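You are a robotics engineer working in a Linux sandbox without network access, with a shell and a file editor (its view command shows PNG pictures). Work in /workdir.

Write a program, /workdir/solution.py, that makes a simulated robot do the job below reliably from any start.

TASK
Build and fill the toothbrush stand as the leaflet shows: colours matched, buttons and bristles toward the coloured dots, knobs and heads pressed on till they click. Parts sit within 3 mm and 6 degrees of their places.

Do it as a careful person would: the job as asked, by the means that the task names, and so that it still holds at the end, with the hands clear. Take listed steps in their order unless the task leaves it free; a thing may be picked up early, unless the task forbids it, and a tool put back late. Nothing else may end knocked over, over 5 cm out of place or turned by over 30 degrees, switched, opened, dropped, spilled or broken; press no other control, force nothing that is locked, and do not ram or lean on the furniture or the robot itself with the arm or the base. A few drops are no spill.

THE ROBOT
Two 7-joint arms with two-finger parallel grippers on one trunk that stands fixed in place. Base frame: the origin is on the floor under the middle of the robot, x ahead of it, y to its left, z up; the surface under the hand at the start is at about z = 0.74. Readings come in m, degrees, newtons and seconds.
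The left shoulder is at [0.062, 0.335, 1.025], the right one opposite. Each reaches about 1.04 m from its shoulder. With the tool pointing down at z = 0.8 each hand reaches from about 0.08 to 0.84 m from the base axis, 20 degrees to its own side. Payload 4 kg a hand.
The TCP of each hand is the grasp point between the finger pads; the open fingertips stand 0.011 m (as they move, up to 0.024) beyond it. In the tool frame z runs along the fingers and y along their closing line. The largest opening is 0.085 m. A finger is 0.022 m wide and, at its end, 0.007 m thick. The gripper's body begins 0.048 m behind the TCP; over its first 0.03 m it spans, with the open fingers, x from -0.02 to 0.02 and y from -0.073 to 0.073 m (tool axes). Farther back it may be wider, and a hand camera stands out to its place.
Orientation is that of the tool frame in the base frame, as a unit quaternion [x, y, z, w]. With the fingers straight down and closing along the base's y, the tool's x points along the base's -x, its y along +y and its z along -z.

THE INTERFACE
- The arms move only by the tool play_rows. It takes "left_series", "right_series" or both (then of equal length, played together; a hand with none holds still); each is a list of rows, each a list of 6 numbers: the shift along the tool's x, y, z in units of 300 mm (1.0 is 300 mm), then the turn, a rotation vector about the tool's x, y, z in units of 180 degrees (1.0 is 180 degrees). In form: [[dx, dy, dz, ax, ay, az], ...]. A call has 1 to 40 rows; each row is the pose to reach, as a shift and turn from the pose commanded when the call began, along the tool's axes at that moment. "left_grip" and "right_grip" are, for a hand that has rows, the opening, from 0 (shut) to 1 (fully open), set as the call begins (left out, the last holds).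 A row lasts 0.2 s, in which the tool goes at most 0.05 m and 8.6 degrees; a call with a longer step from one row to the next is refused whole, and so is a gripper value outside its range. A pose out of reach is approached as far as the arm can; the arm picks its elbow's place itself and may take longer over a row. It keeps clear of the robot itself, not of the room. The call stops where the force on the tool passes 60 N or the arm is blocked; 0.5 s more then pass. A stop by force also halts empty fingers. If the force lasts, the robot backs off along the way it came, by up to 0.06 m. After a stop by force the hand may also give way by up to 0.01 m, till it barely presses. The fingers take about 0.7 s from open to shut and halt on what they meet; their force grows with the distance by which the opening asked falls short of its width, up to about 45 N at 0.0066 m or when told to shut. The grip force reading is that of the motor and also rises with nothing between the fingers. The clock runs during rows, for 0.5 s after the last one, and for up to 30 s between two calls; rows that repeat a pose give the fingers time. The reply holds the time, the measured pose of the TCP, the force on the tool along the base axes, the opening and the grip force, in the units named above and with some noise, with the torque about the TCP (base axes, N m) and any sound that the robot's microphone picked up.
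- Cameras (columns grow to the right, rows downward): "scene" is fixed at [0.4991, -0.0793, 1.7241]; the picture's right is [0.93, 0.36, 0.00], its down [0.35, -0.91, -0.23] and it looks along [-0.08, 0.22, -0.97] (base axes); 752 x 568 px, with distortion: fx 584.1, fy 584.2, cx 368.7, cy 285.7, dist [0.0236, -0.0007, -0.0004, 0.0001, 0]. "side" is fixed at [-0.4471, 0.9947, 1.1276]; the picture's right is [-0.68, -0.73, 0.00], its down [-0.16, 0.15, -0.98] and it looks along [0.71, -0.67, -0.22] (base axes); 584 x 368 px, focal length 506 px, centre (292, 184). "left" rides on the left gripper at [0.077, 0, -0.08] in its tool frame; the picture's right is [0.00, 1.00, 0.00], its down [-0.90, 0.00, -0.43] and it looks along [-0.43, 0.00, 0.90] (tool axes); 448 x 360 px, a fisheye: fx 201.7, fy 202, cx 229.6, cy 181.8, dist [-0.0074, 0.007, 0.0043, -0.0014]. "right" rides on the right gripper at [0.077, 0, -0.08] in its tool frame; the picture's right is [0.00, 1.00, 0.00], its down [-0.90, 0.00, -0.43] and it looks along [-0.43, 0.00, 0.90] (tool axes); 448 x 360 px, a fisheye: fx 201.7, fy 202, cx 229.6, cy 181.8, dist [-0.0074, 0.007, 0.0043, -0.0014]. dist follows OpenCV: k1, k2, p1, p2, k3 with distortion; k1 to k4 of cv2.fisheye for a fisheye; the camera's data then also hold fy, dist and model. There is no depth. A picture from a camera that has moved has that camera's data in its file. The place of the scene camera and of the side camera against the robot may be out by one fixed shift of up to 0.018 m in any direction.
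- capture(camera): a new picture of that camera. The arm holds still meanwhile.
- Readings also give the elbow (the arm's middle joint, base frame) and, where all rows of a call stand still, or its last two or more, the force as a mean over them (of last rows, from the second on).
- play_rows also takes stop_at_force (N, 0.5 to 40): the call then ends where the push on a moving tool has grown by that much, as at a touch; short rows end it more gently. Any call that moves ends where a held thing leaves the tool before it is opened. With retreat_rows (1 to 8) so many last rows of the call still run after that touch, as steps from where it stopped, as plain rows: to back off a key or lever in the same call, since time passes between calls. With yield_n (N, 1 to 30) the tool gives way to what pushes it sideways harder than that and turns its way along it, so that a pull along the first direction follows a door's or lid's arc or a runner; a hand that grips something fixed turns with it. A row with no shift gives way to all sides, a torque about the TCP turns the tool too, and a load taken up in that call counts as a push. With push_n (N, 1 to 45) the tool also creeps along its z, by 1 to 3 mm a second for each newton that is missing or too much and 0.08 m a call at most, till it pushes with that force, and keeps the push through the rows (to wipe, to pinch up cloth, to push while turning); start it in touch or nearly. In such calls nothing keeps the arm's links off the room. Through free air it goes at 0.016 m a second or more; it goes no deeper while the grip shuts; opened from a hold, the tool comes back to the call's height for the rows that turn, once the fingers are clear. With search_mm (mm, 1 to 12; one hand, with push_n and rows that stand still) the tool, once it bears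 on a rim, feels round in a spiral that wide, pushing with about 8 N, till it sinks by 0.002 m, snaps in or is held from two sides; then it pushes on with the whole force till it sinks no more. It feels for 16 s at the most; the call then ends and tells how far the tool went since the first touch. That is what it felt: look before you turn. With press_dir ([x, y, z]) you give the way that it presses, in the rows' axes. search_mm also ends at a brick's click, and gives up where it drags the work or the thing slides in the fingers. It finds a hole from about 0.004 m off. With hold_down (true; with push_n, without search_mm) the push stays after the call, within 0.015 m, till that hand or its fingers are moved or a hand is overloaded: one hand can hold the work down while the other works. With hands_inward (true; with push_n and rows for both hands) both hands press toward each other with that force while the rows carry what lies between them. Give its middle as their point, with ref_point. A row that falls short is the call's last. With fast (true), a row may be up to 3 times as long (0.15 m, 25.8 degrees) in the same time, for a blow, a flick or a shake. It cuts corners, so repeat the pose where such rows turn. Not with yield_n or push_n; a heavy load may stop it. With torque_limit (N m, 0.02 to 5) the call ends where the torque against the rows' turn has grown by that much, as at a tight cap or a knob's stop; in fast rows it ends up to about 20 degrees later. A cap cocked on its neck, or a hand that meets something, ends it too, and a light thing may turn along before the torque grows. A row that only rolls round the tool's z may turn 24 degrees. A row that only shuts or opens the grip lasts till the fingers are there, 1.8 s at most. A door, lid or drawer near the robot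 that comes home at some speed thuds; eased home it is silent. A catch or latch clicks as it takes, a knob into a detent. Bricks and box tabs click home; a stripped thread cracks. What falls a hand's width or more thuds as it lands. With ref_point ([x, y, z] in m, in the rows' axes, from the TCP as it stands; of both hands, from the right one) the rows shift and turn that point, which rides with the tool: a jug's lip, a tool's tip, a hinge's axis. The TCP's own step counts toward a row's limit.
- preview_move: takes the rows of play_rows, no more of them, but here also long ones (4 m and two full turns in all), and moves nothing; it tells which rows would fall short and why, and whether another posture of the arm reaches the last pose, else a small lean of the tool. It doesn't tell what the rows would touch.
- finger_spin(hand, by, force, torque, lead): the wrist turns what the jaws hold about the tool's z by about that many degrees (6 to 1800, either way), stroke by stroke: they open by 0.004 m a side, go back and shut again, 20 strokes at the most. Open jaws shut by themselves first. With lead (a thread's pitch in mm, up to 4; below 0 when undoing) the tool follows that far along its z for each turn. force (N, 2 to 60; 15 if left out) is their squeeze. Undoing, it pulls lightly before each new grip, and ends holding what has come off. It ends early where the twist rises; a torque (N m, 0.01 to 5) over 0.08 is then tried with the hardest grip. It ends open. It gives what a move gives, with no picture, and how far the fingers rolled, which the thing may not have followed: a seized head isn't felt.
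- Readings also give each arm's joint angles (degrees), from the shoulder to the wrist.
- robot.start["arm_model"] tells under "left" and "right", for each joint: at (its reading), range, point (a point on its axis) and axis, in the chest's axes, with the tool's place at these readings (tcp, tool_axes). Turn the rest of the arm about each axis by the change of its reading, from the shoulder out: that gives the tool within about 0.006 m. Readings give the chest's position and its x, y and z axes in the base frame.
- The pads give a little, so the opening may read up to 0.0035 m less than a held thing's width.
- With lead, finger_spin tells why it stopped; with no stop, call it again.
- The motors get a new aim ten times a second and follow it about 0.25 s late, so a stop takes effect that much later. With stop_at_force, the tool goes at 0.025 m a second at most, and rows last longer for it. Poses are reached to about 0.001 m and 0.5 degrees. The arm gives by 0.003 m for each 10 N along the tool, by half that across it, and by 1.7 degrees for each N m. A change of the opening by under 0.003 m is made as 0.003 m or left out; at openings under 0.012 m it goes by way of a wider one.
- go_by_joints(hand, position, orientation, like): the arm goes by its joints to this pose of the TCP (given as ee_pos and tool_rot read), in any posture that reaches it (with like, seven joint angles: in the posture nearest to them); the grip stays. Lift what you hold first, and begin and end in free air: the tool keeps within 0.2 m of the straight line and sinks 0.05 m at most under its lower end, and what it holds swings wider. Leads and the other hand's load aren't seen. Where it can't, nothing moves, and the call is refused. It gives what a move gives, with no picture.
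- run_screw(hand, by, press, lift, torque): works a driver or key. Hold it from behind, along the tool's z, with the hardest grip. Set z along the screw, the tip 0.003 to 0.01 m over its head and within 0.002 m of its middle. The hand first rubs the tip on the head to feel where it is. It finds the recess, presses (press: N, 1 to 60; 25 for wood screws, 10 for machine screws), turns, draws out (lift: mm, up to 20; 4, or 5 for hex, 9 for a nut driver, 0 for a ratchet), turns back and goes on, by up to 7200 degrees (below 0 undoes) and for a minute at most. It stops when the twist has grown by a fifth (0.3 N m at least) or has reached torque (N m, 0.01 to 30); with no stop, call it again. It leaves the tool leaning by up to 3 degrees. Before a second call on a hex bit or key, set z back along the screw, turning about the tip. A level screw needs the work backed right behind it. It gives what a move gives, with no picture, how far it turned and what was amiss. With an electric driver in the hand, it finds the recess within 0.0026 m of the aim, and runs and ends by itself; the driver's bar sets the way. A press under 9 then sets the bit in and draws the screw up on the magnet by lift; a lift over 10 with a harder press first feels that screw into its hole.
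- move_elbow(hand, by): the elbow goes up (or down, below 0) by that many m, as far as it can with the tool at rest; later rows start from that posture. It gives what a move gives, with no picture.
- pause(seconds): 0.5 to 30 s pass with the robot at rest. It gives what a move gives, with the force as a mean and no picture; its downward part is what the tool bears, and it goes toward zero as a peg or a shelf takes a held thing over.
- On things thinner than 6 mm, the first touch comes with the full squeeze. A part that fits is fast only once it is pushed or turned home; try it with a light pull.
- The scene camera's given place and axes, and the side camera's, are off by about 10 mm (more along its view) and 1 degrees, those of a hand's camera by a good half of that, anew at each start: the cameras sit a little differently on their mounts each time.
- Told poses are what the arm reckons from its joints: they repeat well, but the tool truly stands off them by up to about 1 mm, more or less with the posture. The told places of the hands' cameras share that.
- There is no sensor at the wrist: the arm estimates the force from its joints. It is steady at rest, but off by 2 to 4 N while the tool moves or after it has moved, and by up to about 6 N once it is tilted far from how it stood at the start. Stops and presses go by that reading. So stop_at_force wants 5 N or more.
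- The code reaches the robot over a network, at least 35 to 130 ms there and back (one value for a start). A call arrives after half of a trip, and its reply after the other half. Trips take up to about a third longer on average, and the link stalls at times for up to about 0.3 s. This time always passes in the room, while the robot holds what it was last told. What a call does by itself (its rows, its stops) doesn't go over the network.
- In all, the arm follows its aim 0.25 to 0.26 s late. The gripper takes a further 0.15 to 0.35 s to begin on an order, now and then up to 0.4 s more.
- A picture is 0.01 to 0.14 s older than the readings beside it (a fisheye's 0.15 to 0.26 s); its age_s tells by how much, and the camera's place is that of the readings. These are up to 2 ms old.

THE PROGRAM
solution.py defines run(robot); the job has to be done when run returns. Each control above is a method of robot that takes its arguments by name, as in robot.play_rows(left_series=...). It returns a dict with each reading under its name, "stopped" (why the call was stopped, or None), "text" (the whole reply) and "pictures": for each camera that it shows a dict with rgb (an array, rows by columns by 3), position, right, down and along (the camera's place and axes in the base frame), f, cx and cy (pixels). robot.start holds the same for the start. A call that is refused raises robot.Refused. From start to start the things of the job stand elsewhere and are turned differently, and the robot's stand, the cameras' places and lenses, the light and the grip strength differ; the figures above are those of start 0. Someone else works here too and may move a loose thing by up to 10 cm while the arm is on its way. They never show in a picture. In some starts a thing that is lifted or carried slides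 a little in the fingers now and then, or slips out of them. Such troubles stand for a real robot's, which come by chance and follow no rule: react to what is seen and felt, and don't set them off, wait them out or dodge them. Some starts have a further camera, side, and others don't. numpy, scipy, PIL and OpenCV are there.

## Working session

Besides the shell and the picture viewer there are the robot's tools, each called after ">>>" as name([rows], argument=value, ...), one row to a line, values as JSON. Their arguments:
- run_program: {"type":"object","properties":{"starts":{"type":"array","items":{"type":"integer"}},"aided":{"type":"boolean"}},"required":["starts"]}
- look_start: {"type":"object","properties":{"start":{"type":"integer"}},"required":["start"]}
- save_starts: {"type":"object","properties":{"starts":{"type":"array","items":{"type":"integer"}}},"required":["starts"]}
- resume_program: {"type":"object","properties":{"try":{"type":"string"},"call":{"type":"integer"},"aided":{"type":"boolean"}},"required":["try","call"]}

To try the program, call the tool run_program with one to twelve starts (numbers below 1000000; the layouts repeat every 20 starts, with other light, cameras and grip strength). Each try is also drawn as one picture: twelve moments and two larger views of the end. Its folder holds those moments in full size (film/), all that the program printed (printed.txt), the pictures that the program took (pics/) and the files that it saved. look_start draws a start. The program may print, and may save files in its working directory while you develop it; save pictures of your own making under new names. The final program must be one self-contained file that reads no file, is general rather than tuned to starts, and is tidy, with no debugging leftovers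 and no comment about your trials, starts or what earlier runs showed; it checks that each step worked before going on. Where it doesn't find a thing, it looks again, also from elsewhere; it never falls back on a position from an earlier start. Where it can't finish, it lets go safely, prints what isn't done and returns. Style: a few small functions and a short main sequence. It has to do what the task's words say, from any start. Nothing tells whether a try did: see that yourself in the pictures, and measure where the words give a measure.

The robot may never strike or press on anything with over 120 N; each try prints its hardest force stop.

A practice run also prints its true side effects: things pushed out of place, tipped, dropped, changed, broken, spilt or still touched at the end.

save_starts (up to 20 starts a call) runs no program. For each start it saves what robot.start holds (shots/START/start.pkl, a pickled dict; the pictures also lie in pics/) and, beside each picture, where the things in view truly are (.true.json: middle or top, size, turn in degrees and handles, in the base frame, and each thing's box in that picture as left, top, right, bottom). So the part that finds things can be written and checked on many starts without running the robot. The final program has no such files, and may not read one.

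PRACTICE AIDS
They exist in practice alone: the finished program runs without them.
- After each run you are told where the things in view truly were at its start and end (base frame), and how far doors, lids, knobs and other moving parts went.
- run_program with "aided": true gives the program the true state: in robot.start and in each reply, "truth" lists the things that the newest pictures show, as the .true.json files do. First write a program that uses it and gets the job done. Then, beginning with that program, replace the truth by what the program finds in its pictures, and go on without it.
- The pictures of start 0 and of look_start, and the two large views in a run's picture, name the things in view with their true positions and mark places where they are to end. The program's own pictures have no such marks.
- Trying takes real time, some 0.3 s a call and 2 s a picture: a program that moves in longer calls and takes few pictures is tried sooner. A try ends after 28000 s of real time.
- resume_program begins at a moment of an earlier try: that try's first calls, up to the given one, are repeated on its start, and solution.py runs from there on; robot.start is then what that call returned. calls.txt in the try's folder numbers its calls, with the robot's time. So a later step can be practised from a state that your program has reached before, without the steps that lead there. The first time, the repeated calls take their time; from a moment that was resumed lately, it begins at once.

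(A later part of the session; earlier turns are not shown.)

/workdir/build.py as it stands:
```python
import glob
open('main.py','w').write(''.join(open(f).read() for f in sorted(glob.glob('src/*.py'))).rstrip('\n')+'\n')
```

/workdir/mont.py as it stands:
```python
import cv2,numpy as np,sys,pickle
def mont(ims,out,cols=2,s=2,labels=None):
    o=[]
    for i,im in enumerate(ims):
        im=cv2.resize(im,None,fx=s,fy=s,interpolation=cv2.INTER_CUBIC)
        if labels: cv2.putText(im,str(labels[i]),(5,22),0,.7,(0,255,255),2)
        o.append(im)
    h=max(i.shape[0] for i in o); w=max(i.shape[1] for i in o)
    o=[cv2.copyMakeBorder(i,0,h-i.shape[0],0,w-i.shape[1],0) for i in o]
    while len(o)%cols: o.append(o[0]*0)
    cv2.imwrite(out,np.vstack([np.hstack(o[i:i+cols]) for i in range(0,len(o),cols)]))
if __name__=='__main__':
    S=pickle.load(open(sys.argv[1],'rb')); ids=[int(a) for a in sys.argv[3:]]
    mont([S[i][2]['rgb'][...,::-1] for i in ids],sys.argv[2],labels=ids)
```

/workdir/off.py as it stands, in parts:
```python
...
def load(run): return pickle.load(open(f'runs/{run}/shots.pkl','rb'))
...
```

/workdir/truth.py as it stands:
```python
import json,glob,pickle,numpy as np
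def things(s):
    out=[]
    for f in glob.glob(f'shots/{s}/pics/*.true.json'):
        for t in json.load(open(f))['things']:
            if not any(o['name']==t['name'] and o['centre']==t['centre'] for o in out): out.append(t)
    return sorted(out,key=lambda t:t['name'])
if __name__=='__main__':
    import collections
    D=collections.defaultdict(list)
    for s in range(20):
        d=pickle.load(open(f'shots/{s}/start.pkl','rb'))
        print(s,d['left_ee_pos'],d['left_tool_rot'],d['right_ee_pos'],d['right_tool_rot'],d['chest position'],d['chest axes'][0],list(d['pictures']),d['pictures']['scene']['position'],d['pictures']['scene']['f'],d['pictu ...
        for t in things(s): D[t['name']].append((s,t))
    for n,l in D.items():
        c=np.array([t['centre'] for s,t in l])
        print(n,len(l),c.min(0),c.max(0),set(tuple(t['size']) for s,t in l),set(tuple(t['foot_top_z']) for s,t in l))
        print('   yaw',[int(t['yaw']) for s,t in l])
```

```bash
cd /workdir && cat src/f_bench.py src/g_job.py
```

```text
# ------------------------------------------------------------------ the bench

# Places to look from: the first on the table, the others from the base and toward the arm's own side.
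FIRST_LOOKS = ((0.45, 0.05), (0.4, 0.22), (0.56, 0.22))
CLOSE_LOOKS = ((0.01, 0, 0.96, 0, -5), (0.05, -0.06, 0.875, 0, -10), (0.04, 0.06, 0.875, 15, 0),
               (0.03, 0.05, 0.875, 70, 0), (-0.01, 0.03, 0.875, 130, 0), (0.02, 0, 0.875, 10, -25), (0, 0, 1.06, 0, -10))
WIDE_LOOKS = ((0.1, 0.1, 1.08, 0, -10), (-0.05, 0.2, 1.08, 0, 0), (-0.05, 0.38, 1.08, 0, 0), (0.11, 0.35, 1.08, 0, -5))
OTHER_LOOKS = ((-0.1, 0.03, 1.06, 90, 0), (-0.08, 0.3, 1.06, 120, 0), (0.1, 0.48, 1.06, 90, 0), (0.12, 0.2, 1.08, 70, 0))
SEARCH_ORDER = ("handle", "head", "rail", "post", "cup", "beaker", "timer", "tube", "knob")

LEANS = (0, -8, 8, -16, 16, -24, 24, -32, 32)

Plan = namedtuple("Plan", "cost arm grip turn")


def grip_on(kind, yaw, lean):
    """The hand's pose in a part's frame."""
    return hand_pose([0, 0, kind.pinch * MM, yaw, lean, 0]) @ upright([0, 0, -kind.depth * MM])


def opening_for(kind):
    return (kind.width + (12 if kind.rack else 18)) * MM


class Bench:
    """What is known of the things on the table, and the arms that work there."""

    def __init__(self, robot):
        self.arms = [Arm(robot, side) for side in ("left", "right")]
        self.parts = [Part(name, colour) for name in KINDS for colour in
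                      (COLOURS if name in ("cup", "handle", "head") else [None] * (2 if name in ("post", "knob") else 1))]
        self.active = self.base = self.stations = None
        self.leaflet, self.racks = [], []

    def named(self, name):
        return [part for part in self.parts if part.name == name]

    def call(self, arm):
        """Make room for this arm."""
        if self.active not in (None, arm):
            self.active.park()
        self.active = arm

    def tops(self, but=None, racks=True):
        """Points on all that stands on the table."""
        parts = [part.bulk() for part in self.parts if part is not but and part.pose is not None]
        return np.vstack([apply(self.base, grid([0, 0, 0], (66, 148), 10) * MM), *self.leaflet, *parts, *self.racks * racks])

    def tour(self, arm, looks):
        self.call(arm)
        arm.rise(HIGH)
        arm.grip(0.085)
        x, y, _ = spot_of(self.base)
        return [arm.look_from(x + dx, y + arm.sign * dy, *rest) for dx, dy, *rest in looks]

    def find_base(self, arm):
        """Find the base by its dots; returns its rough pose."""
        self.call(arm)
        arm.rise(HIGH)
        for x, y in FIRST_LOOKS:
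            base = base_in(arm.look_from(x, arm.sign * y, 1.08, 0, -5), [x, arm.sign * y])
            if base is not None:
                return base
        raise Trouble("the base is not found")

    def measure_base(self, arm):
        """Measure the base from close by, and with it this arm's camera."""
        for _ in range(3):
            self.base = self.find_base(arm)
            views = self.tour(arm, CLOSE_LOOKS)
            measured = calibrate(views, self.base)
            if measured is not None:
                arm.mount, self.base = measured
                self.stations = read_stations(views, self.base)
                return
        raise Trouble("the base does not match its pictures")

    def follow_base(self, view, held=(), guess=None):
        """Measure anew where the stand is; returns whether the picture shows it there."""
        placed = [part for part in self.parts if part.placed]
        marks = BASE_MARKS[view.shows(view.project(posed(BASE_MARKS, self.base)[0]), [*held, *(p.bulk() for p in placed)]) > 0]
        for rail in (part for part in placed if part.name == "rail"):
            points, tangents = posed(rail.body(None), inv(self.base) @ rail.pose)
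            marks = np.vstack([marks, np.hstack([points / MM, tangents])])
        base, support = fit_pose([view], lambda eye: marks, self.base if guess is None else guess,
                                 (1.5, 1.5, 0.1, 0.02, 0.02, 0.3), reaches=(4, 2, 1.5))
        if support > 0.45:
            for part in placed:
                part.pose = base @ inv(self.base) @ part.pose
            self.base = base
        return support > 0.45

    def find(self, part, views, middle, half, step=0.004):
        """Look for a part on the free table round a spot; returns whether it is seen."""
        spots = grid([*middle[:2], self.base[2, 3] - BASE_HEIGHT + part.kind.rest * MM], half, step)
        room = cKDTree(self.tops(part, racks=False)[:, :2]).query(spots[:, :2])[0]
        pose = locate(views, part, spots[room > np.clip(0.7 * part.kind.steps[0][0], 8, 14) * MM], part.pose)
        if pose is not None:
            part.pose = pose
        return pose is not None

    def find_all(self, parts, views):
        for part in sorted(parts, key=lambda part: SEARCH_ORDER.index(part.name)):
            self.find(part, views, spot_of(self.base) + [0.06, 0, 0], (0.3, 0.62))

    def seek(self, part):
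        """Look over the table again for a part whose place is not known."""
        for looks in (WIDE_LOOKS, OTHER_LOOKS):
            for arm in sorted(self.arms, key=lambda arm: arm is not self.active):
                self.find_all([part], self.tour(arm, looks))
                if part.pose is not None:
                    return
        raise Trouble("it is not found")

    def survey(self):
        """Find the base, the leaflet and the parts, and give each part its site."""
        for arm in self.arms:
            arm.park()
        views = []
        for arm in self.arms:
            self.measure_base(arm)
            views += self.tour(arm, WIDE_LOOKS)
        leaflet = find_leaflet(views, self.base)
        if leaflet is not None:
            sheet = [on_leaflet(share, y) for share in np.linspace(0, 1, 21) for y in range(-210, 211, 12)]
            self.leaflet = [apply(leaflet, np.array(sheet) * MM)]
        self.find_all(self.parts, views)
        found = [part for part in self.parts if part.pose is not None]
        self.racks = [posed(ring(28, part.kind.rack - part.kind.rest), part.pose)[0] for part in found if part.kind.rack]
        for part in self.parts:
            part.site = (BACK_X, self.stations.get(part.colour, 0))
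            if part.name in FRONT_POCKETS:
                part.site = (FRONT_X, FRONT_POCKETS[part.name][0])
        for name in ("post", "knob"):
            pair = sorted(self.named(name), key=lambda part: 0 if part.pose is None else -part.pose[1, 3])
            for part, y in zip(pair, POST_SITES):
                part.site = (BACK_X, y)

    def goal(self, part):
        return self.base @ upright(np.array([*part.site, part.kind.seat]) * MM)

    def strains(self, part, pose):
        """For each arm, lean and yaw, how awkward it is to hold the part at that pose."""
        tops = self.tops(part)
        height = headroom(spot_of(pose)[None], tops, (part.kind.pinch + part.kind.depth) * MM)[0]
        floor = pose[2, 3] + 0.012 if pose[2, 3] > TABLE + 0.006 else TABLE
        away = norm(tops[:, :2] - pose[:2, 3], axis=1)
        near = tops[(away > 0.008) & (away < 0.17)]
        columns = np.vstack([near - drop * UP for drop in np.arange(0, 0.25, 0.012)])
        columns = columns[columns[:, 2] > max(floor, pose[2, 3] + (part.kind.pinch - 40) * MM)]
        return {(arm, lean, yaw): arm.strain(pose @ grip_on(part.kind, yaw, lean), opening_for(part.kind), columns, height)
                for arm in self.arms for lean in LEANS for yaw in part.kind.grips}

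    def plan(self, part, source, goal):
        """The easiest way for one hand to take the part from one pose to another, or None."""
        kind, picks, puts = part.kind, self.strains(part, source), self.strains(part, goal)
        plans = [(cost + puts[arm, lean, end] + abs(lean) / 25 + abs(wrap(end - yaw)) / 900
                  + 0.2 * (arm is not self.active) + part.failed.count(arm), arm, yaw, lean, end)
                 for (arm, lean, yaw), cost in picks.items() for end in kind.grips if (end - yaw) % kind.period == 0]
        cost, arm, yaw, lean, end = min(plans, key=lambda plan: plan[0])
        return Plan(cost, arm, grip_on(kind, yaw, lean), upright(yaw=end - yaw)) if cost < np.inf else None

    def spare_place(self, part):
        """A free place on the table to which the part can be taken, and from there to its own; or None."""
        spots = grid([0.44, 0, self.base[2, 3] - BASE_HEIGHT], (0.12, 0.44), 0.04)
        room = cKDTree(self.tops()[:, :2]).query(spots[:, :2])[0] - part.kind.steps[0][0] * MM
        for place in (upright(spots[k]) for k in peaks(spots, room, 8, 0.1) if room[k] > 0.04):
            if self.plan(part, part.pose, place) and self.plan(part, place, self.goal(part)):
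                return place
        return None


# ------------------------------------------------------------------ the job

PECKS = np.vstack([np.zeros((2, 3)), ring(1, 0, count=6)[:, :3], ring(2, 0, count=8)[:, :3]])


def hover(bench, arm, hand):
    """Stand safely above a pose."""
    tops = bench.tops()
    arm.travel(raised(hand, headroom(spot_of(hand)[None], tops, 0.03)[0] - hand[2, 3]), tops)


def relocate(bench, part, view):
    """Find the part anew: where it was, then nearby; it is forgotten where the picture shows it in neither."""
    if not (bench.find(part, [view], spot_of(part.pose), 0.008, 0.002) or bench.find(part, [view], spot_of(part.pose), 0.14)):
        part.pose = None


def approach(bench, part, goal):
    """Bring a hand over the part, until a picture from there confirms where it is; returns the plan."""
    before = None
    for _ in range(9):
        if part.pose is None:
            bench.seek(part)
            before = None
        plan = bench.plan(part, part.pose, goal)
        if plan is None:
            raise Blocked("no hand can take it to its place")
        if before is not None and plan.arm is bench.active:
            change = inv(before) @ part.pose
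            if norm(spot_of(change)) < 0.012 and abs(wrap(yaw_of(change), part.kind.period)) < 15:
                return plan
        before = part.pose
        bench.call(plan.arm)
        hover(bench, plan.arm, part.pose @ plan.grip)
        plan.arm.grip(opening_for(part.kind))
        relocate(bench, part, plan.arm.look())
    raise Trouble("it is not where the pictures showed it")


def take(bench, part, plan):
    """Go down, see that the part stands between the fingers and grip it; returns its pose in the hand's frame."""
    arm, hand = plan.arm, part.pose @ plan.grip
    arm.travel(raised(hand, arm.aim[2] - hand[2, 3]), bench.tops(), 0.02)
    if arm.feel(hand) > 0.003 and arm.feel(hand) > 0.003:
        raise Trouble("something is in the fingers' way")
    pose, support = fit_pose([arm.look()], part.outline, part.pose, (1.5, 1.5, 0.1, 0.05, 0.05, 1))
    if support < 0.4:
        raise Trouble("it is not between the fingers")
    part.pose = pose
    arm.grip(0.0335 if part.name == "tube" else 0)
    if abs(arm.reading("width") - part.kind.width * MM) > (0.0062 if part.name == "tube" else 0.003):
        raise Trouble("the fingers missed it")
    hold = inv(arm.pose()) @ part.pose
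    hold[1, 3] = 0
    return hold


def carry(bench, part, arm, hand):
    """Bring the held part to a little above a pose of the hand."""
    kind = part.kind
    arm.travel(raised(hand, (kind.lead + 42) * MM), bench.tops(part), (kind.pinch + kind.depth) * MM,
               max(0.1, (kind.steps[0][0] + 15) * MM))


def set_down(bench, part, arm, hand):
    """Stand the held part on the table, or in its rack, with the hand at that pose."""
    carry(bench, part, arm, hand)
    arm.feel(raised(hand, -0.004))
    arm.grip(opening_for(part.kind))


def make_way(bench, part):
    """Set the part, or else a neighbour that keeps the hands from it, down on a free place."""
    free = [other for other in bench.parts if other.pose is not None and not (other.placed or other.kind.rack)]
    free.sort(key=lambda other: (other is not part, norm(spot_of(other.pose) - spot_of(part.pose)) - other.kind.pinch * MM))
    for other in free[:3]:
        place = bench.spare_place(other)
        if place is not None:
            plan = approach(bench, other, place)
            set_down(bench, other, plan.arm, place @ plan.turn @ inv(take(bench, other, plan)))
            other.pose = place @ plan.turn
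            return


def seen_in_hand(view, part, hold):
    """The part's pose in the hand's frame, as the picture shows it; it may have slid or tilted between the pads."""
    pivot, pose = view.hand @ upright([0, 0, part.kind.depth * MM]), view.hand @ hold
    rolls = part.name == "head"
    slides = np.array(list(itertools.product(np.arange(-6, 7, 1.5), [0], np.arange(-3, 13, 1.5),
                                             np.arange(-12, 13, 1.5) if rolls else [0], np.arange(-12, 13, 1.5), [0])))
    poses = np.tile(np.eye(4), (len(slides), 1, 1))
    poses[:, :3, :3], poses[:, :3, 3] = Rotation.from_rotvec(slides[:, 3:], degrees=True).as_matrix(), slides[:, :3] * MM
    poses = pivot @ poses @ inv(pivot) @ pose
    merits = agreement(view, part.outline(apply(inv(pose), view.eye) / MM), poses) - 0.006 * norm(slides, axis=1)
    # Each fit has a start, a share of the spread and a doubt that its support has to outweigh.
    starts = [(pose, 0.25, 0), (pose, 1, 0.02)] + [(poses[k], 1, 0.15) for k in peaks(slides, merits, 4, 3)]
    spread = np.array([2, 0.5, 1, 1 if rolls else 0.2, 1, 4 if part.name == "handle" else 0.2])
    fits = [(*fit_pose([view], part.outline, start, share * spread, pivot), doubt) for start, share, doubt in starts]
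    pose, support, _ = max(fits, key=lambda fit: fit[1] - fit[2])
    return inv(view.hand) @ pose if support > 0.4 else hold


def seen_goal(bench, part, view):
    """The part's place; that of a post or a head is on the socket or the shaft as the picture shows it."""
    goal = bench.goal(part)
    if part.name == "post":
        pose, support = fit_pose([view], lambda eye: rectangle(8.35, 8.35, 10), goal, (1.5, 1.5, 0.02, 0.02, 0.02, 0.02))
        goal = pose if support > 0.6 else goal
    if part.name == "head":
        handle = next(other for other in bench.named("handle") if other.colour == part.colour)
        pose, support = fit_pose([view], handle.body, handle.pose, (0.3, 0.3, 0.1, 1, 1, 0.1))
        goal[:2, 3] = apply(pose if support > 0.4 else handle.pose, 0.15 * UP)[:2]
    return goal


def insert(arm, part, hand):
    """Lower the held part; where it is caught, lift it and try a little aside. Returns whether it went in."""
    gap = (part.kind.lead + 3) * MM
    for offset in PECKS:
        aside = upright(offset * MM) @ hand
        arm.go(arm.aim_for(raised(aside, gap + 0.004)))
        reached = arm.feel(raised(aside, -0.004), 0.0025) < 0.001
        if part.loose and reached:
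            return False
        if part.loose:
            arm.press(20)
        gap = arm.pose()[2, 3] - hand[2, 3]
        if gap < part.kind.slack * MM or arm.clicked:
            return True
    return False


def put(bench, part, plan, hold):
    """Carry the part to its place and put it in."""
    arm = plan.arm
    for _ in range(3):
        carry(bench, part, arm, bench.goal(part) @ plan.turn @ inv(hold))
        view = arm.look()
        hold = seen_in_hand(view, part, hold)
        if not bench.follow_base(view, [part.bulk(view.hand @ hold)]):
            bench.follow_base(arm.look(), guess=bench.find_base(arm))
            continue
        goal = seen_goal(bench, part, view) @ plan.turn
        if insert(arm, part, goal @ inv(hold)):
            part.pose = goal
            return
    raise Trouble("it does not go in")


def click(arm, part):
    """Press a part home from above with the shut fingertips."""
    hand = hand_pose(arm.aim)
    arm.grip(opening_for(part.kind))
    arm.go(arm.aim_for(raised(hand, 0.045 - part.kind.depth * MM)))
    arm.grip(0)
    arm.feel(hand, 0.0025)
    arm.press(55)


def inspect(bench, part, arm):
    """Let go of the part and measure how it stands; a handle and its head may lean about the handle's foot."""
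    arm.grip(opening_for(part.kind))
    hover(bench, arm, hand_pose(arm.aim))
    view = arm.look()
    bench.follow_base(view, [part.bulk()])
    spread = (0.5, 0.5, 0.1, 1, 1, 4) if part.name in ("handle", "head") else (2, 2, 0.1, 0.05, 0.05, 4 if part.kind.period > 15 else 0.01)
    foot = raised(part.pose, -0.14 * (part.name == "head"))
    part.pose, support = fit_pose([view], part.outline, part.pose, spread, foot)
    if support < 0.4:
        raise Trouble("it is not seen in its place")


def sits(bench, part):
    """Whether the part is where the leaflet has it."""
    off = inv(bench.goal(part)) @ part.pose
    turn = abs(wrap(yaw_of(off), part.kind.period)) * (part.kind.period > 15)
    return not part.loose and norm(spot_of(off)[:2]) < 0.003 and abs(off[2, 3]) < 0.004 and turn < 5


def move(bench, part, plan):
    """Take the part and put it in its place; where that fails, it is set back."""
    arm = plan.arm
    hold, source = take(bench, part, plan), arm.pose()
    arm.clicked, part.held = False, True
    try:
        put(bench, part, plan, hold)
    except Trouble:
        part.failed.append(arm)
        if arm.holds():
            set_down(bench, part, arm, source)
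        raise
    finally:
        part.held = False
    if part.loose and not arm.clicked:
        click(arm, part)
    part.loose &= not arm.clicked
    part.placed = arm.clicked
    inspect(bench, part, arm)


def let_go(arm, part):
    """Open the hand; what it still holds is first lowered until it stands."""
    if arm.holds():
        hand = hand_pose(arm.aim)
        arm.feel(raised(hand, TABLE + (part.kind.pinch + part.kind.depth - 10) * MM - hand[2, 3]))
    arm.grip(max(opening_for(part.kind), arm.reading("width") + 0.012))


def install(bench, part):
    """Bring a part to its place, starting afresh where a step fails."""
    for _ in range(5):
        try:
            try:
                plan = approach(bench, part, bench.goal(part))
            except Blocked:
                make_way(bench, part)
                continue
            if not sits(bench, part):
                move(bench, part, plan)
            part.placed |= sits(bench, part)
        except Trouble as trouble:
            print(f"{part}: {trouble}")
            let_go(bench.active, part)
        if part.placed:
            return
    raise Trouble(f"the {part} does not get to its place")


def run(robot):
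    bench = Bench(robot)
    try:
        bench.survey()
        for part in bench.parts:
            install(bench, part)
    except Trouble as trouble:
        print(f"Stopped: {trouble}. Not done: {', '.join(str(part) for part in bench.parts if not part.placed)}")
    bench.active.rise(HIGH)
```

```bash
cd /workdir && cat off.py && cat dev.py && cat lg && ls runs | tail -20
```

```text
import build,importlib,pickle,time,numpy as np,cv2
from main import *
import main
from truth import things
from mont import mont
np.set_printoptions(suppress=True,precision=2,linewidth=200)
def mk(shot,mount=np.zeros(6),gains=None):
    h,r,pic,tag=shot
    return View(pic,mount,white_balance(pic) if gains is None else gains,rigid(r[h+'_ee_pos'],Rotation.from_quat(r[h+'_tool_rot'])),r[h+'_width'])
def load(run): return pickle.load(open(f'runs/{run}/shots.pkl','rb'))
def truebase(s): return np.array([t for t in things(s%20) if t['name']=='red toothbrush handle'][0]['centre'][:2])-[.5,.355]+[.418,.15]
def draw(v,P,box=None,col=(0,255,255),im=None,n=450,pad=12):
    uv=v.project(P)
    if box is None: c=(uv.max(0)+uv.min(0))/2; r=max(np.ptp(uv,axis=0))/2+pad; box=(c[0]-r,c[1]-r,r*2); 
    s=n/box[2]
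    if im is None: im=cv2.warpAffine(np.clip(v.rgb[...,::-1],0,255).astype(np.uint8),np.array([[s,0,-box[0]*s],[0,s,-box[1]*s]]),(n,n),flags=cv2.INTER_CUBIC)
    for p,o in zip(uv,v.shows(uv)): cv2.circle(im,tuple(((p-box[:2])*s*16).astype(int)),20,col if o else (255,0,255),-1,cv2.LINE_AA,4)
    return im
def drawpart(v,part,pose,**k): return draw(v,posed(part.outline(apply(inv(pose),v.eye)/MM),pose)[0],**k)
class Run:
    def __init__(s,name):
        s.d=pickle.load(open(f'runs/{name}/dev.pkl','rb')); s.ev=s.d['ev']; s.c={}
    def v(s,i):
        if i not in s.c:
            side,pic,g,hand,op,tr=s.d['views'][i]; s.c[i]=View(pic,s.d['mounts'][side],g,hand,op); s.c[i].truth=tr; s.c[i].id=i
        return s.c[i]
    def raw(s,i): return np.clip(s.v(i).rgb[...,::-1],0,255).astype(np.uint8)
    def fit(s,i,nm=''):
        return [e for e in s.ev if i in e[1] and nm in e[0]][-1]
def partof(nm):
    w=nm.split('.')[0].split(); return Part(w[-1],w[0] if len(w)>1 else None)
if __name__=='__main__':
    import sys
    r=Run(sys.argv[1]); ims=[]; lab=[]
    for a in sys.argv[2:]:
        if a.endswith('r'): ims.append(r.raw(int(a[:-1])))
        else:
            i=int(a); e=[e for e in r.ev if i in e[1] and not e[0].startswith('marks')][-1]; ims.append(drawpart(r.v(i),partof(e[0]),e[3],n=360))
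        lab.append(a)
    mont(ims,'v/a.png',cols=min(4,len(ims)),s=1,labels=lab)
"""Development wrapper: logs calls, fits and pictures of main.py"""
import sys,pickle,time,traceback,numpy as np
import main as M
np.set_printoptions(suppress=True,precision=1,linewidth=220)
LOG=[];VIEWS=[];EV=[];STATE={'clock':0,'n':0,'truth':None}
def log(*a): LOG.append('%4d %4.0f '%(STATE['n'],STATE['clock'])+' '.join(str(x) for x in a))
def ps(p):
    if p is None: return 'None'
    t=M.Rotation.from_matrix(p[:3,:3]).as_euler('ZYX',degrees=True); return f'{p[:3,3]*1e3}{t}'
def vid(v): return getattr(v,'id',-1)
class Proxy:
    def __init__(s,r): s._r=r; s.start=r.start; s.Refused=r.Refused
    def __getattr__(s,n):
        f=getattr(s._r,n)
        def g(**k):
            try: r=f(**k)
            except s.Refused as e: log('REFUSED',n,e); raise
            STATE['n']+=1; STATE['clock']=r.get('clock',STATE['clock'])
            if n=='capture': STATE['pic']=dict(r['pictures'][k['camera']]); STATE['truth']=r.get('truth')
            else:
                h='left' if 'left_series' in k or k.get('hand')=='left' else 'right' if 'right_series' in k or k.get('hand')=='right' else None
                ex=[x[:110] for x in r['text'].split('\n') if not x.startswith(('left_','right_','chest','clock','head pan')) and 'joints allow' not in x]
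                ex=[x.replace('the force on the tool changed by as much as was asked','TOUCH').split('; the comm')[0] for x in ex]
                if h: log('   ',h[0],n[:4],{a:(round(b,3) if np.isscalar(b) else '') for a,b in k.items() if not a.endswith('series') and a not in('hand','position','orientation','like')} or '',np.array(r[h+'_ee_pos'])*1e3,'F',np.array(r[h+'_wrist_force']),'w%.1f g%.0f'%(r[h+'_width']*1e3,r[h+'_grasp_force']),'q347',np.array(r[h+'_joint angles'])[[2,3,6]].round(),ex or '')
                elif ex: log('    pause',ex)
            return r
        return g
def hook(owner,name,after,before=None):
    if not hasattr(owner,name): return
    f=getattr(owner,name)
    def g(*a,**k):
        if before: before(*a,**k)
        try: r=f(*a,**k)
        except M.Trouble as e:
            if not getattr(e,'seen',0): e.seen=1; log('TROUBLE in',name,e); NOTES.append('%s@%d:%s'%(STATE.get('part'),STATE['n'],e))
            raise
        if after: after(r,*a,**k)
        return r
    setattr(owner,name,g)
NOTES=[]
def onlook(v,arm): v.id=len(VIEWS); VIEWS.append((arm.side,STATE['pic'],arm.gains,v.hand,arm.reading('width'),STATE['truth'])); log('  view',v.id,arm.side)
def onfit(r,views,outline,guess,spread,pivot=None,**k):
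    fr=sys._getframe(2)
    if 'share' in fr.f_locals and fr.f_locals.get('doubt',0)>.1: return
    nm=str(getattr(outline,'__self__','marks'))+'.'+outline.__name__
    piv=guess if pivot is None else pivot; d=M.inv(piv)@r[0]@M.inv(guess)@piv
    EV.append((nm,[vid(v) for v in views],guess,r[0],r[1],sys._getframe(2).f_code.co_name))
    log('  fit',sys._getframe(2).f_code.co_name,nm,[vid(v) for v in views],'sup %.2f'%r[1],'d',d[:3,3]*1e3,M.Rotation.from_matrix(d[:3,:3]).as_rotvec(degrees=True),'->',r[0][:3,3]*1e3,'%.1f'%M.yaw_of(r[0]))
def onplan(r,b,part,source,goal):
    if r is None: log('  plan',part,None)
    else: log('  plan',part,'%.1f'%r.cost,r.arm.side,'grip',r.arm.aim_for(source@r.grip)[3:5].round(),'turn %.0f'%M.yaw_of(r.turn))
def oninstall(b,part,*a): STATE['part']=str(part); log('=====',part,ps(part.pose))
def onbench(r,b,*a): STATE['bench']=b
hook(M.Arm,'look',onlook); hook(M,'fit_pose',onfit); hook(M.Bench,'plan',onplan); hook(M,'install',None,oninstall); hook(M.Bench,'__init__',onbench)
hook(M,'calibrate',lambda r,*a:r and log('calib',r[0][:3]*1e3,r[0][3:],ps(r[1])))
def oninsert(r,*a):
    k=(STATE['n']-STATE['n0'])//2
    if STATE['feels']>1: NOTES.append('%s@%d:%dpecks'%(STATE.get('part'),STATE['n'],STATE['feels']))
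hook(M,'insert',oninsert,lambda *a:STATE.update(n0=STATE['n'],feels=0))
hook(M.Arm,'feel',lambda r,*a:(STATE.update(feels=STATE.get('feels',0)+1),log('  gap %.1f'%(r*1e3))))
BASES={}
hook(M,'calibrate',lambda r,*a:r and BASES.update({('left','right')[len(BASES)%2]:r[1]}))
def onhand(r,view,part,hold):
    d=r@M.inv(hold); piv=M.upright([0,0,part.kind.depth*1e-3]); d=M.inv(piv)@d@piv; a=M.Rotation.from_matrix(d[:3,:3]).as_rotvec(degrees=True)
    log('  inhand',d[:3,3]*1e3,a); EV.append((str(part)+'.outline',[vid(view)],view.hand@hold,view.hand@r,1,'inhand'))
    if M.norm(d[:3,3])>.003 or M.norm(a[:2])>3: NOTES.append('%s@%d:slid'%(part,STATE['n']))
hook(M,'seen_in_hand',onhand)
for n in ('approach','take','put','click','inspect','move','relocate','seen_in_hand','hover','make_way','set_down'): hook(M,n,None)
def audit(b):
    if not all(p.placed for p in b.parts): return
    arm=b.active; out=[]
    for p in sorted(b.named('head'),key=lambda p:-arm.sign*p.pose[1,3]):
        x,y,z=p.pose[:3,3]; arm.travel(M.hand_pose([x+.077,y,z+.125,0,0,0]),b.tops()); v=arm.look()
        f,s=M.fit_pose([v],p.outline,p.pose,(.5,.5,.1,1,1,6),M.raised(p.pose,-.14)); out.append('%s%.0f/%.0f'%(p.colour[0],M.wrap(M.yaw_of(p.pose)-M.yaw_of(b.base)),M.wrap(M.yaw_of(f)-M.yaw_of(b.base))))
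    arm.rise(M.HIGH+.05); NOTES.append('heads '+' '.join(out))
hook(M,'set_down',lambda r,b,part,*a:NOTES.append('%s@%d:setdown'%(part,STATE['n'])))
def run(robot):
    t=time.process_time()
    try: M.run(Proxy(robot)); audit(STATE['bench'])
    except Exception: log(traceback.format_exc()); print(traceback.format_exc()[-600:])
    open('log.txt','w').write('\n'.join(LOG)+'\n')
    b=STATE['bench']
    pickle.dump(dict(views=VIEWS,ev=EV,mounts={a.side:a.mount for a in b.arms},bases=BASES,parts=[(p.name,p.colour,p.pose,p.placed) for p in b.parts]),open('dev.pkl','wb'))
    print('cpu %.0f clock %.0f placed %d'%(time.process_time()-t,STATE['clock'],sum(p.placed for p in b.parts)),'; '.join(NOTES)[:900])
#!/bin/bash
# lg RUN FROM TO [all]
awk -v a=$2 -v b=$3 '$1>=a && $1<=b' runs/$1/log.txt | if [ -z "$4" ]; then grep -v '^ *[0-9]* *[0-9]*     [lr] play  ' | grep -v 'fit locate'; else cat; fi | sed 's/  */ /g' | cut -c1-210
019_start3
020_start1
020_start4
020_start5
020_start6
020_start7
020_start8
021_start10
021_start11
021_start12
021_start13
021_start14
021_start15
022_start11
022_start13
022_start15
022_start16
022_start17
022_start18
022_start19
```

```bash
cd /workdir && grep -n "knob" runs/022_start15/log.txt | head -30
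```

```text
149:  88  109   fit locate knob.body [20, 21, 22] sup 0.76 d [-1.6  1.   0. ] [-0. -0. -0.] -> [ 443.2 -245.   740.3] -0.0
150:  88  109   fit locate knob.body [21, 22, 23] sup 0.95 d [ 0.9 -0.4  0. ] [-0. -0. -0.] -> [ 457.7 -402.4  740.3] -0.0
151:  88  109   fit locate knob.body [9, 8, 20] sup 0.85 d [-1.4 -6.8 -0. ] [-0. -0. -0.] -> [ 443.4 -244.8  740.3] -0.0
152:  88  109   fit locate knob.body [9, 21, 20] sup 0.90 d [ 1.  -7.5 -0. ] [ 0.  0. -0.] -> [ 457.8 -401.5  740.3] -0.0
153:  88  109   fit locate knob.body [20, 21, 22] sup 0.76 d [-1.6  1.   0. ] [-0. -0. -0.] -> [ 443.2 -245.   740.3] -0.0
154:  88  109   fit locate knob.body [9, 8, 20] sup 0.85 d [-1.4 -6.8 -0. ] [-0. -0. -0.] -> [ 443.4 -244.8  740.3] -0.0
155:  88  109   fit locate knob.body [8, 9, 21] sup 0.94 d [ 6.6 -2.9 -0. ] [-0. -0. -0.] -> [ 443.4 -244.9  740.3] -0.0
156:  88  109   fit locate knob.body [8, 21, 10] sup 0.37 d [0.2 1.4 0. ] [ 0. -0.  0.] -> [593.  307.4 740.3] 0.0
390: 227  362 ===== knob [ 457.7 -402.4  740.3][-0. -0. -0.]
391: 227  362   plan knob 2.5 right grip [-180.    0.] turn 0
396: 232  370   fit locate knob.body [52] sup 0.88 d [2.9 0.1 0. ] [-0. -0.  0.] -> [ 458.6 -402.4  740.4] 0.0
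397: 232  370   fit locate knob.body [52] sup 0.89 d [-3.2 -3.9  0. ] [-0. -0. -0.] -> [ 458.6 -402.3  740.4] -0.0
398: 232  370   fit locate knob.body [52] sup 0.36 d [-1.2  0.5 -0. ] [-0.  0.  0.] -> [ 460.5 -405.9  740.4] 0.0
399: 232  370   fit locate knob.body [52] sup 0.88 d [0.9 0.1 0. ] [-0. -0.  0.] -> [ 458.6 -402.4  740.3] -0.0
400: 232  370   plan knob 2.5 right grip [-180.    0.] turn 0
406: 237  379   fit take knob.outline [53] sup 0.15 d [-1.  2.  0.] [-0. -0.  0.] -> [ 457.6 -400.3  740.4] 0.0
409: 238  380   plan knob 2.5 right grip [-180.    0.] turn 0
413: 242  384   fit locate knob.body [54] sup 0.90 d [2.3 2.  0. ] [-0. -0.  0.] -> [ 458.8 -402.3  740.4] 0.0
414: 242  384   fit locate knob.body [54] sup 0.89 d [-1.9 -3.9  0. ] [-0. -0. -0.] -> [ 458.7 -402.3  740.4] -0.0
415: 242  384   fit locate knob.body [54] sup 0.89 d [0.2 0.  0. ] [-0. -0.  0.] -> [ 458.8 -402.3  740.4] -0.0
416: 242  384   plan knob 2.5 right grip [-180.    0.] turn 0
422: 247  393   fit take knob.outline [55] sup 0.15 d [-2.   1.1  0. ] [-0. -0.  0.] -> [ 456.9 -401.2  740.4] 0.0
425: 248  395   plan knob 2.5 right grip [-180.    0.] turn 0
429: 252  399   fit locate knob.body [56] sup 0.88 d [2. 2. 0.] [-0. -0. -0.] -> [ 458.8 -402.3  740.4] -0.0
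430: 252  399   fit locate knob.body [56] sup 0.90 d [-2.1 -4.   0. ] [-0. -0. -0.] -> [ 458.7 -402.3  740.4] -0.0
431: 252  399   fit locate knob.body [56] sup 0.88 d [0. 0. 0.] [-0. -0.  0.] -> [ 458.8 -402.3  740.4] 0.0
432: 252  399   plan knob 2.5 right grip [-180.    0.] turn 0
438: 257  408   fit take knob.outline [57] sup 0.12 d [-1.7 -0.5  0. ] [ 0. -0. -0.] -> [ 457.1 -402.8  740.4] -0.0
441: 258  409   plan knob 2.5 right grip [-180.    0.] turn 0
445: 262  413   fit locate knob.body [58] sup 0.90 d [1.7 1.9 0. ] [-0. -0.  0.] -> [ 458.4 -402.5  740.4] 0.0
```

```bash
cd /workdir && python off.py 022_start15 52r 53r 52 53
```

```text
(no output)
```

View /workdir/v/a.png

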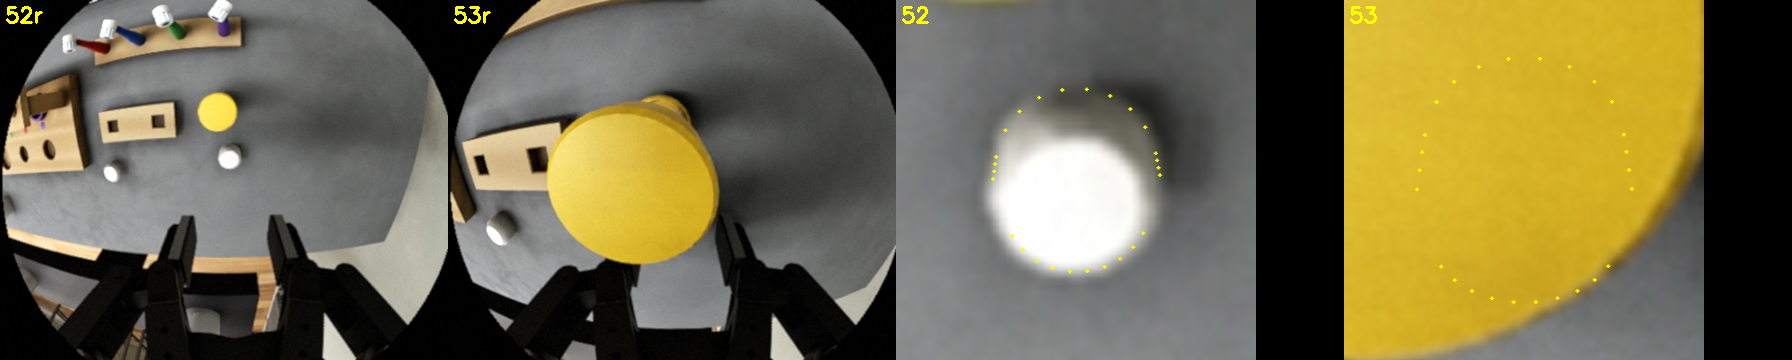

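```bash
cd /workdir && grep -n "=====\|TROUBLE" runs/022_start17/log.txt | cut -c1-170 | tail -18; python - <<'E'
import pickle,numpy as np
s=pickle.load(open('shots/0/start.pkl','rb'))
m=s['arm_model']['left']
for k,v in m.items(): print(k,np.round(v,3).tolist())
print(s['arm_model']['right']['range'])
E
```

```text
142:  88  109 ===== red cup [482.2 186.9 741. ][0. 0. 0.]
176: 110  163 ===== green cup [459.9 364.1 741. ][-0.  0. -0.]
207: 129  193 ===== blue cup [336.2 191.5 741. ][0. 0. 0.]
223: 138  207 TROUBLE in take it is not between the fingers
261: 162  239 ===== purple cup [627.7  16.8 740.9][-0.  0. -0.]
292: 181  271 ===== post [ 503.9 -319.8  744.8][86.7 -0.  -0. ]
354: 215  319 ===== post [ 504.2 -258.6  744.9][ 1. -0. -0.]
394: 234  352 ===== rail [330.9 -63.7 740.7][ 2.5 -0.  -0. ]
426: 253  383 ===== knob [ 476.5 -451.9  741. ][ 0. -0. -0.]
461: 276  415 ===== knob [621.5 -51.5 741. ][ 0. -0.  0.]
497: 299  448 ===== red handle [598.7 155.6 744.8][33.9  0.  -0. ]
567: 328  500 ===== green handle [598.6 328.6 744.9][-24.5  -0.    0. ]
598: 341  529 TROUBLE in put the left hand did not arrive: out of reach
630: 357  561 TROUBLE in put the left hand did not arrive: out of reach
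665: 373  594 TROUBLE in put the left hand did not arrive: out of reach
700: 389  627 TROUBLE in put the left hand did not arrive: out of reach
735: 405  658 TROUBLE in put the left hand did not arrive: out of reach
743: 411  674 TROUBLE in install the green handle does not get to its place
at [23.57, 37.63, 60.97, 79.05, -32.64, 81.9, -143.44]
range [[-175.0, 175.0], [-126.0, 126.0], [-175.0, 175.0], [2.0, 145.0], [-175.0, 175.0], [-117.0, 117.0], [-175.0, 175.0]]
point [[0.06, 0.33, -0.128], [0.062, 0.335, 0.0], [0.182, 0.289, 0.167], [0.303, 0.233, 0.33], [0.472, 0.352, 0.297], [0.556, 0.414, 0.282], [0.556, 0.414, 0.115]]
axis [[0.0, 0.0, -1.0], [0.4, 0.917, 0.0], [0.56, -0.244, 0.792], [-0.441, 0.722, 0.534], [0.795, 0.59, -0.14], [-0.596, 0.803, -0.0], [0.0, 0.0, -1.0]]Traceback (most recent call last):
  File "<stdin>", line 4, in <module>
    return _wrapfunc(a, 'round', decimals=decimals, out=out)
    return _wrapit(obj, method, *args, **kwds)
    result = getattr(arr, method)(*args, **kwds)
numpy._core._exceptions._UFuncOutputCastingError: Cannot cast ufunc 'multiply' output from dtype('float64') to dtype('bool') with casting rule 'same_kind'
```

```bash
cd /workdir && ./lg 022_start11 88 175 | head -70
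```

```text
 88 101 view 23 right
 88 101 fit find_leaflet marks.<lambda> [8, 9, 10, 11, 20, 21, 22, 23] sup 0.97 d [ 6.7 -14.5 0.1] [-0.2 -1.6 2.3] -> [658.1 -22.5 740.1] 18.3
 88 101 ===== red cup [468.2 368.1 741.7][0. 0. 0.]
 88 101 plan red cup 3.0 left grip [345. -8.] turn 0
 90 119 r go_b [ 379.4 -399.9 1100. ] F [ 1.1 0.1 -0.6] w85.0 g0 q347 [ -1. 95. 122.] 
 93 130 l play {'left_grip': 0.659} [465.5 368.9 948.7] F [-0.6 0. 0.4] w56.6 g0 q347 [ 29. 110. -144.] 
 95 131 view 24 left
 95 131 plan red cup 2.8 left grip [345. -8.] turn 0
 97 137 l play {'stop_at_force': 7} [464. 369.5 860.5] F [-0.4 0.9 0. ] w56.6 g0 q347 [ 24. 118. -134.] 
 98 141 l play {'stop_at_force': 7} [464.3 369.1 777.5] F [-0.7 0.6 0.2] w56.6 g0 q347 [ 14. 122. -124.] 
 98 141 gap -0.6
 100 142 view 25 left
 100 142 fit take red cup.outline [25] sup 0.88 d [-0.8 0.6 -0.1] [ 0. 0. -0.] -> [466.6 369.1 741.6] -0.0
 101 143 l play {'left_grip': 0.0} [464.5 369.1 778. ] F [-0.6 0.6 0.3] w37.4 g37 q347 [ 14. 122. -124.] 
 104 155 TROUBLE in put the left hand did not arrive: stopped in row 16 (left hand): the held thing left the tool; the commanded pose is now the measured one
 105 157 l play {'left_grip': 0.659} [500.4 -20.1 906.2] F [-0.5 0.9 -0.4] w56.2 g0 q347 [-49. 81. 119.] 
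 105 157 plan red cup 3.8 left grip [345. -8.] turn 0
 109 170 l play {'left_grip': 0.659} [464.3 369.5 949.3] F [-0.2 0. -0.4] w56.2 g0 q347 [ 34. 110. -142.] 
 111 171 view 26 left
 113 173 l play {'left_grip': 1.0} [ 464.4 369.9 1060.1] F [ 0.5 0.2 -0.3] w85.0 g0 q347 [ 36. 96. -149.] 
 118 185 view 27 left
 121 188 view 28 left
 124 191 view 29 left
 127 194 view 30 left
 129 197 l go_b [ 379.6 399.8 1100.3] F [ 0.7 -0.3 -0.1] w85.0 g0 q347 [ -3. 94. 122.] 
 131 198 r play {'right_grip': 1.0} [ 379.9 -399.9 1099.9] F [ 1. 0.2 -1.5] w85.0 g0 q347 [ -1. 94. 122.] 
 134 203 view 31 right
 137 206 view 32 right
 140 209 view 33 right
 143 212 view 34 right
 143 212 plan red cup None
 143 212 TROUBLE in approach no hand can take it to its place
 143 212 plan red cup None
 143 212 plan red cup None
 143 212 plan red cup None
 143 212 plan red cup None
 143 212 plan red cup None
 143 212 plan red cup None
 143 212 plan beaker None
 143 212 plan beaker 2.9 left grip [180. -0.] turn 0
 143 212 plan beaker 2.7 left grip [180. 0.] turn 0
 143 212 plan beaker 2.9 left grip [180. -0.] turn 0
 145 217 r go_b [ 380.1 -399.9 1100.2] F [ 0.4 1.8 -0.8] w85.0 g0 q347 [ -3. 94. 122.] 
 147 223 l play {'left_grip': 0.859} [656.5 323.9 997.9] F [-0.6 -0.8 1. ] w73.3 g0 q347 [15. 53. 5.] 
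 149 224 view 35 left
 149 224 plan beaker 2.7 left grip [180. -0.] turn 0
 151 229 l play {'stop_at_force': 7} [657.9 324.4 909.1] F [-1. -0.4 -0.4] w73.3 g0 q347 [14. 63. 6.] 
 152 233 l play {'stop_at_force': 7} [658.1 325.2 819.4] F [0.2 0.3 1. ] w73.3 g0 q347 [12. 70. 7.] 
 152 233 gap -0.4
 154 234 view 36 left
 154 234 fit take beaker.outline [36] sup 0.79 d [ 0.4 0.1 -0.2] [-0. 0. -2.5] -> [658.2 324.8 741.5] -2.5
 155 236 l play {'left_grip': 0.0} [658.5 325.2 820. ] F [0.3 0.1 1. ] w53.8 g38 q347 [12. 69. 7.] 
 157 244 l play {'stop_at_force': 7} [440.4 440.8 820.1] F [-0.3 -0.1 0.5] w53.8 g38 q347 [ 14. 114. 27.] ['stopped in row 12 (left hand): TOUCH']
 157 244 gap 3.9
 158 245 l play {'left_grip': 0.859} [440.4 440.8 820.1] F [-0.1 -0.1 0.1] w72.9 g0 q347 [ 14. 114. 27.] 
 158 245 plan red cup None
 158 245 TROUBLE in approach no hand can take it to its place
 158 245 plan red cup None
 158 245 plan red cup None
 158 245 plan red cup None
 158 245 plan red cup None
 158 245 plan red cup None
 158 245 plan green cup 3.7 right grip [15. -8.] turn 0
 158 245 plan green cup 2.7 right grip [-180. 0.] turn 0
 158 245 plan green cup 3.7 right grip [15. -8.] turn 0
 160 255 l go_b [ 379.9 400.1 1099.9] F [ 0.1 -0.2 0.2] w72.9 g0 q347 [ 6. 95. 123.] 
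 162 261 r play {'right_grip': 0.659} [458. 220.6 949.1] F [ 1.1 -0.6 -1.3] w56.6 g0 q347 [-30. 42. 128.] 
 164 262 view 37 right
 164 262 plan green cup 3.4 right grip [15. -8.] turn 0
 166 268 r play {'stop_at_force': 7} [456.9 220.4 861.1] F [ 1.2 -0.8 -0.9] w56.6 g0 q347 [-29. 52. 124.] 
```

```bash
cd /workdir && ./lg 022_start17 328 345 all | grep -v "fit locate" | cut -c1-260; grep -h "joint 6" runs/*/log.txt | cut -c1-250 | head -3; ./lg 022_start19 196 232 | cut -c1-170
```

```text
 328 500 view 68 left
 328 500 fit follow_base marks.<lambda> [68] sup 0.89 d [ 0.1 -0.1 -0.1] [ 0. -0. 0.1] -> [516.7 -50.5 758.5] -0.1
 328 500 fit inspect red handle.outline [68] sup 0.79 d [ 0.3 -0.1 0. ] [0. 0.5 3. ] -> [552.8 -76.5 753.1] 2.8
 328 500 ===== green handle [598.6 328.6 744.9][-24.5 -0. 0. ]
 328 500 plan green handle 5.2 left grip [315. -24.] turn 0
 329 505 l play [567.3 61.1 954. ] F [-0.4 0.2 0.1] w38.4 g0 q347 [ 6. 53. 21.] 
 330 509 l play [581.1 205.5 951.4] F [ 0. 0.3 -0.5] w38.4 g0 q347 [ 22. 66. -43.] 
 331 512 l play [593.9 332.9 948.7] F [ 0.4 -0.8 -1. ] w38.4 g0 q347 [ 39. 97. -89.] 
 332 513 l play {'left_grip': 0.447} [593.9 332.9 948.4] F [ 0.4 -0.9 -1. ] w38.4 g0 q347 [ 39. 97. -89.] 
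 334 514 view 69 left
 334 514 plan green handle 5.1 left grip [313. -24.] turn 0
 335 516 l play [594. 334.3 948.9] F [ 1.1 -0.9 -0.2] w38.4 g0 q347 [ 39. 96. -87.] 
 336 520 l play {'stop_at_force': 7} [594.2 335.1 866.4] F [ 0.8 -1.6 2.8] w38.4 g0 q347 [ 34. 102. -76.] 
 336 520 gap 1.0
 338 521 view 70 left
 338 521 fit take green handle.outline [70] sup 0.88 d [-1.7 0.8 -0.2] [ 0. -0. 0.6] -> [597.4 331.2 744.6] -26.5
 339 523 l play {'left_grip': 0.0} [594.3 334.9 866.7] F [ 0.4 -0.4 2.1] w26.0 g51 q347 [ 34. 102. -76.] 
 340 527 l play [ 580.9 231. 1040.4] F [ 0.4 1.9 -1.9] w26.0 g51 q347 [ 19. 41. -35.] 
 341 529 l play [ 575.6 208.3 1042.8] F [-0.3 1.3 -2.1] w26.0 g51 q347 [ -8. 32. -27.] ['left hand out of reach, approached as far as the arm can: row 4 (row 4: joint 6 at its end (1 is at the should']
 341 529 TROUBLE in put the left hand did not arrive: out of reach
 342 534 l play [594.2 335.3 996.5] F [-0.2 -1.2 -0.9] w26.0 g51 q347 [ 12. 91. -103.] 
 343 537 l play {'stop_at_force': 7} [594.2 335.3 927.1] F [0.3 1.1 0. ] w26.0 g50 q347 [ 10. 97. -96.] 
 344 540 l play {'stop_at_force': 7} [595. 335.5 866.6] F [-0.9 -0.1 6.6] w26.0 g51 q347 [ 7. 101. -88.] 
 344 540 gap 3.9
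 345 542 l play {'left_grip': 0.447} [595. 335.5 866.5] F [-0.2 -0.2 0.9] w37.6 g0 q347 [ 7. 101. -88.] 
 496  767     r play  [ 499.6   77.4 1046.8] F [ 0.6  1.  -0.6] w36.7 g0 q347 [-12.  15. 135.] ['right hand out of reach, approached as far as the arm can: row 2 (row 2: joint 6 at its end (1 is at the shoul']
 586  934     r play  [ 530.7   77.9 1102.5] F [-0.8 -0.1 -2.3] w58.9 g0 q347 [-27.   7. 137.] ['right hand out of reach, approached as far as the arm can: row 3 (row 3: joint 6 at its end (1 is at the shoul']
 341  529     l play  [ 575.6  208.3 1042.8] F [-0.3  1.3 -2.1] w26.0 g51 q347 [ -8.  32. -27.] ['left hand out of reach, approached as far as the arm can: row 4 (row 4: joint 6 at its end (1 is at the should']
 197 284 l play {'stop_at_force': 7} [452.5 23.4 835. ] F [ 0.1 0.9 -1. ] w22.0 g43 q347 [ 33. 95. -104.] ['stopped in row 5 (left hand): TOUCH']
 197 284 gap 13.9
 199 286 l play {'stop_at_force': 7} [449.8 20.4 836.6] F [-1.5 1.1 -0.1] w22.0 g43 q347 [ 33. 94. -104.] ['stopped in row 4 (left hand): TOUCH']
 199 286 gap 15.5
 201 288 l play {'stop_at_force': 7} [451.6 20.5 836.4] F [ 0.3 -1. -0.5] w22.0 g42 q347 [ 33. 94. -104.] ['stopped in row 4 (left hand): TOUCH']
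 201 288 gap 15.3
 203 290 l play {'stop_at_force': 7} [452.8 20.5 836.5] F [-0.3 0.4 -1.2] w22.0 g43 q347 [ 33. 94. -104.] ['stopped in row 4 (left hand): TOUCH']
 203 290 gap 15.4
 205 292 l play {'stop_at_force': 7} [454.6 21.2 836.4] F [ 1. 0.6 -0.8] w22.0 g43 q347 [ 33. 94. -104.] ['stopped in row 5 (left hand): TOUCH']
 205 292 gap 15.3
 207 294 l play {'stop_at_force': 7} [453.8 24.2 834.7] F [-0.5 0.3 -1.5] w22.0 g43 q347 [ 33. 95. -103.] ['stopped in row 5 (left hand): TOUCH']
 207 294 gap 13.6
 209 298 l play {'stop_at_force': 7} [453.4 24.2 824.9] F [2.5 0.3 1.5] w22.0 g42 q347 [ 32. 95. -103.] ['stopped in row 8 (left hand): TOUCH']
 209 298 gap 3.8
 210 299 l play {'left_grip': 0.4} [453.2 24.1 824.8] F [2. 0. 1.] w33.7 g0 q347 [ 32. 95. -103.] 
 213 301 view 43 left
 213 301 fit follow_base marks.<lambda> [43] sup 0.96 d [-0.1 0.3 -0. ] [0. 0. 0.1] -> [417.3 151.1 759. ] -0.1
 213 301 fit inspect post.outline [43] sup 0.75 d [0.9 1.1 0. ] [ 0. -0. 1.7] -> [453.8 22.9 749. ] 1.5
 213 301 ===== post [404.6 -59.1 745.2][ 0.1 -0. -0. ]
 213 301 plan post 2.5 left grip [180. 0.] turn 0
 215 305 l play {'left_grip': 0.4} [404.8 -59.7 899.9] F [ 1. 0.3 -1.1] w33.7 g0 q347 [ 12. 84. -43.] 
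 217 306 view 44 left
 217 306 plan post 2.5 left grip [-1. -0.] turn 0
 220 318 l play {'stop_at_force': 7} [405.5 -59. 820.7] F [-0.2 -0.7 0.1] w33.7 g0 q347 [-31. 88. 110.] 
 220 318 gap -0.5
 222 319 view 45 left
 222 319 fit take post.outline [45] sup 0.80 d [ 1.4 -0.1 -0. ] [ 0. 0. -0.7] -> [404.4 -58.5 745.1] 178.4
 223 320 l play {'left_grip': 0.0} [405.8 -59. 821.5] F [-0.2 -0.6 0.1] w22.0 g42 q347 [-31. 88. 110.] 
 227 330 view 46 left
 227 330 fit seen_in_hand post.outline [46] sup 0.78 d [-1. -0.3 0.2] [-0. -0.3 -0. ] -> [452.3 278.7 800.5] -0.3
 227 330 fit seen_in_hand post.outline [46] sup 0.86 d [-1.2 -0.5 0.5] [ 0.2 -0.3 -0. ] -> [452. 279.1 800.3] -0.3
 227 330 inhand [-1.2 -0.5 0.5] [ 0.2 -0.3 -0. ]
 227 330 fit follow_base marks.<lambda> [46] sup 0.98 d [ 0.1 -0.7 -0. ] [-0. -0. 0.1] -> [417.4 150.4 759. ] -0.1
 227 330 fit seen_goal marks.<lambda> [46] sup 0.75 d [-0. 0.3 -0. ] [ 0. -0. 0.] -> [453.6 278.6 748.9] -0.1
 229 333 l play {'stop_at_force': 7} [453.5 278.2 825.5] F [-0.2 0.3 0. ] w22.0 g43 q347 [ 7. 114. -1.] ['stopped in row 9 (left hand): TOUCH']
 229 333 gap 3.7
 230 334 l play {'left_grip': 0.4} [453.5 278.2 825.5] F [ 0. 0.2 -0.5] w33.7 g0 q347 [ 7. 114. -1.] 
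```

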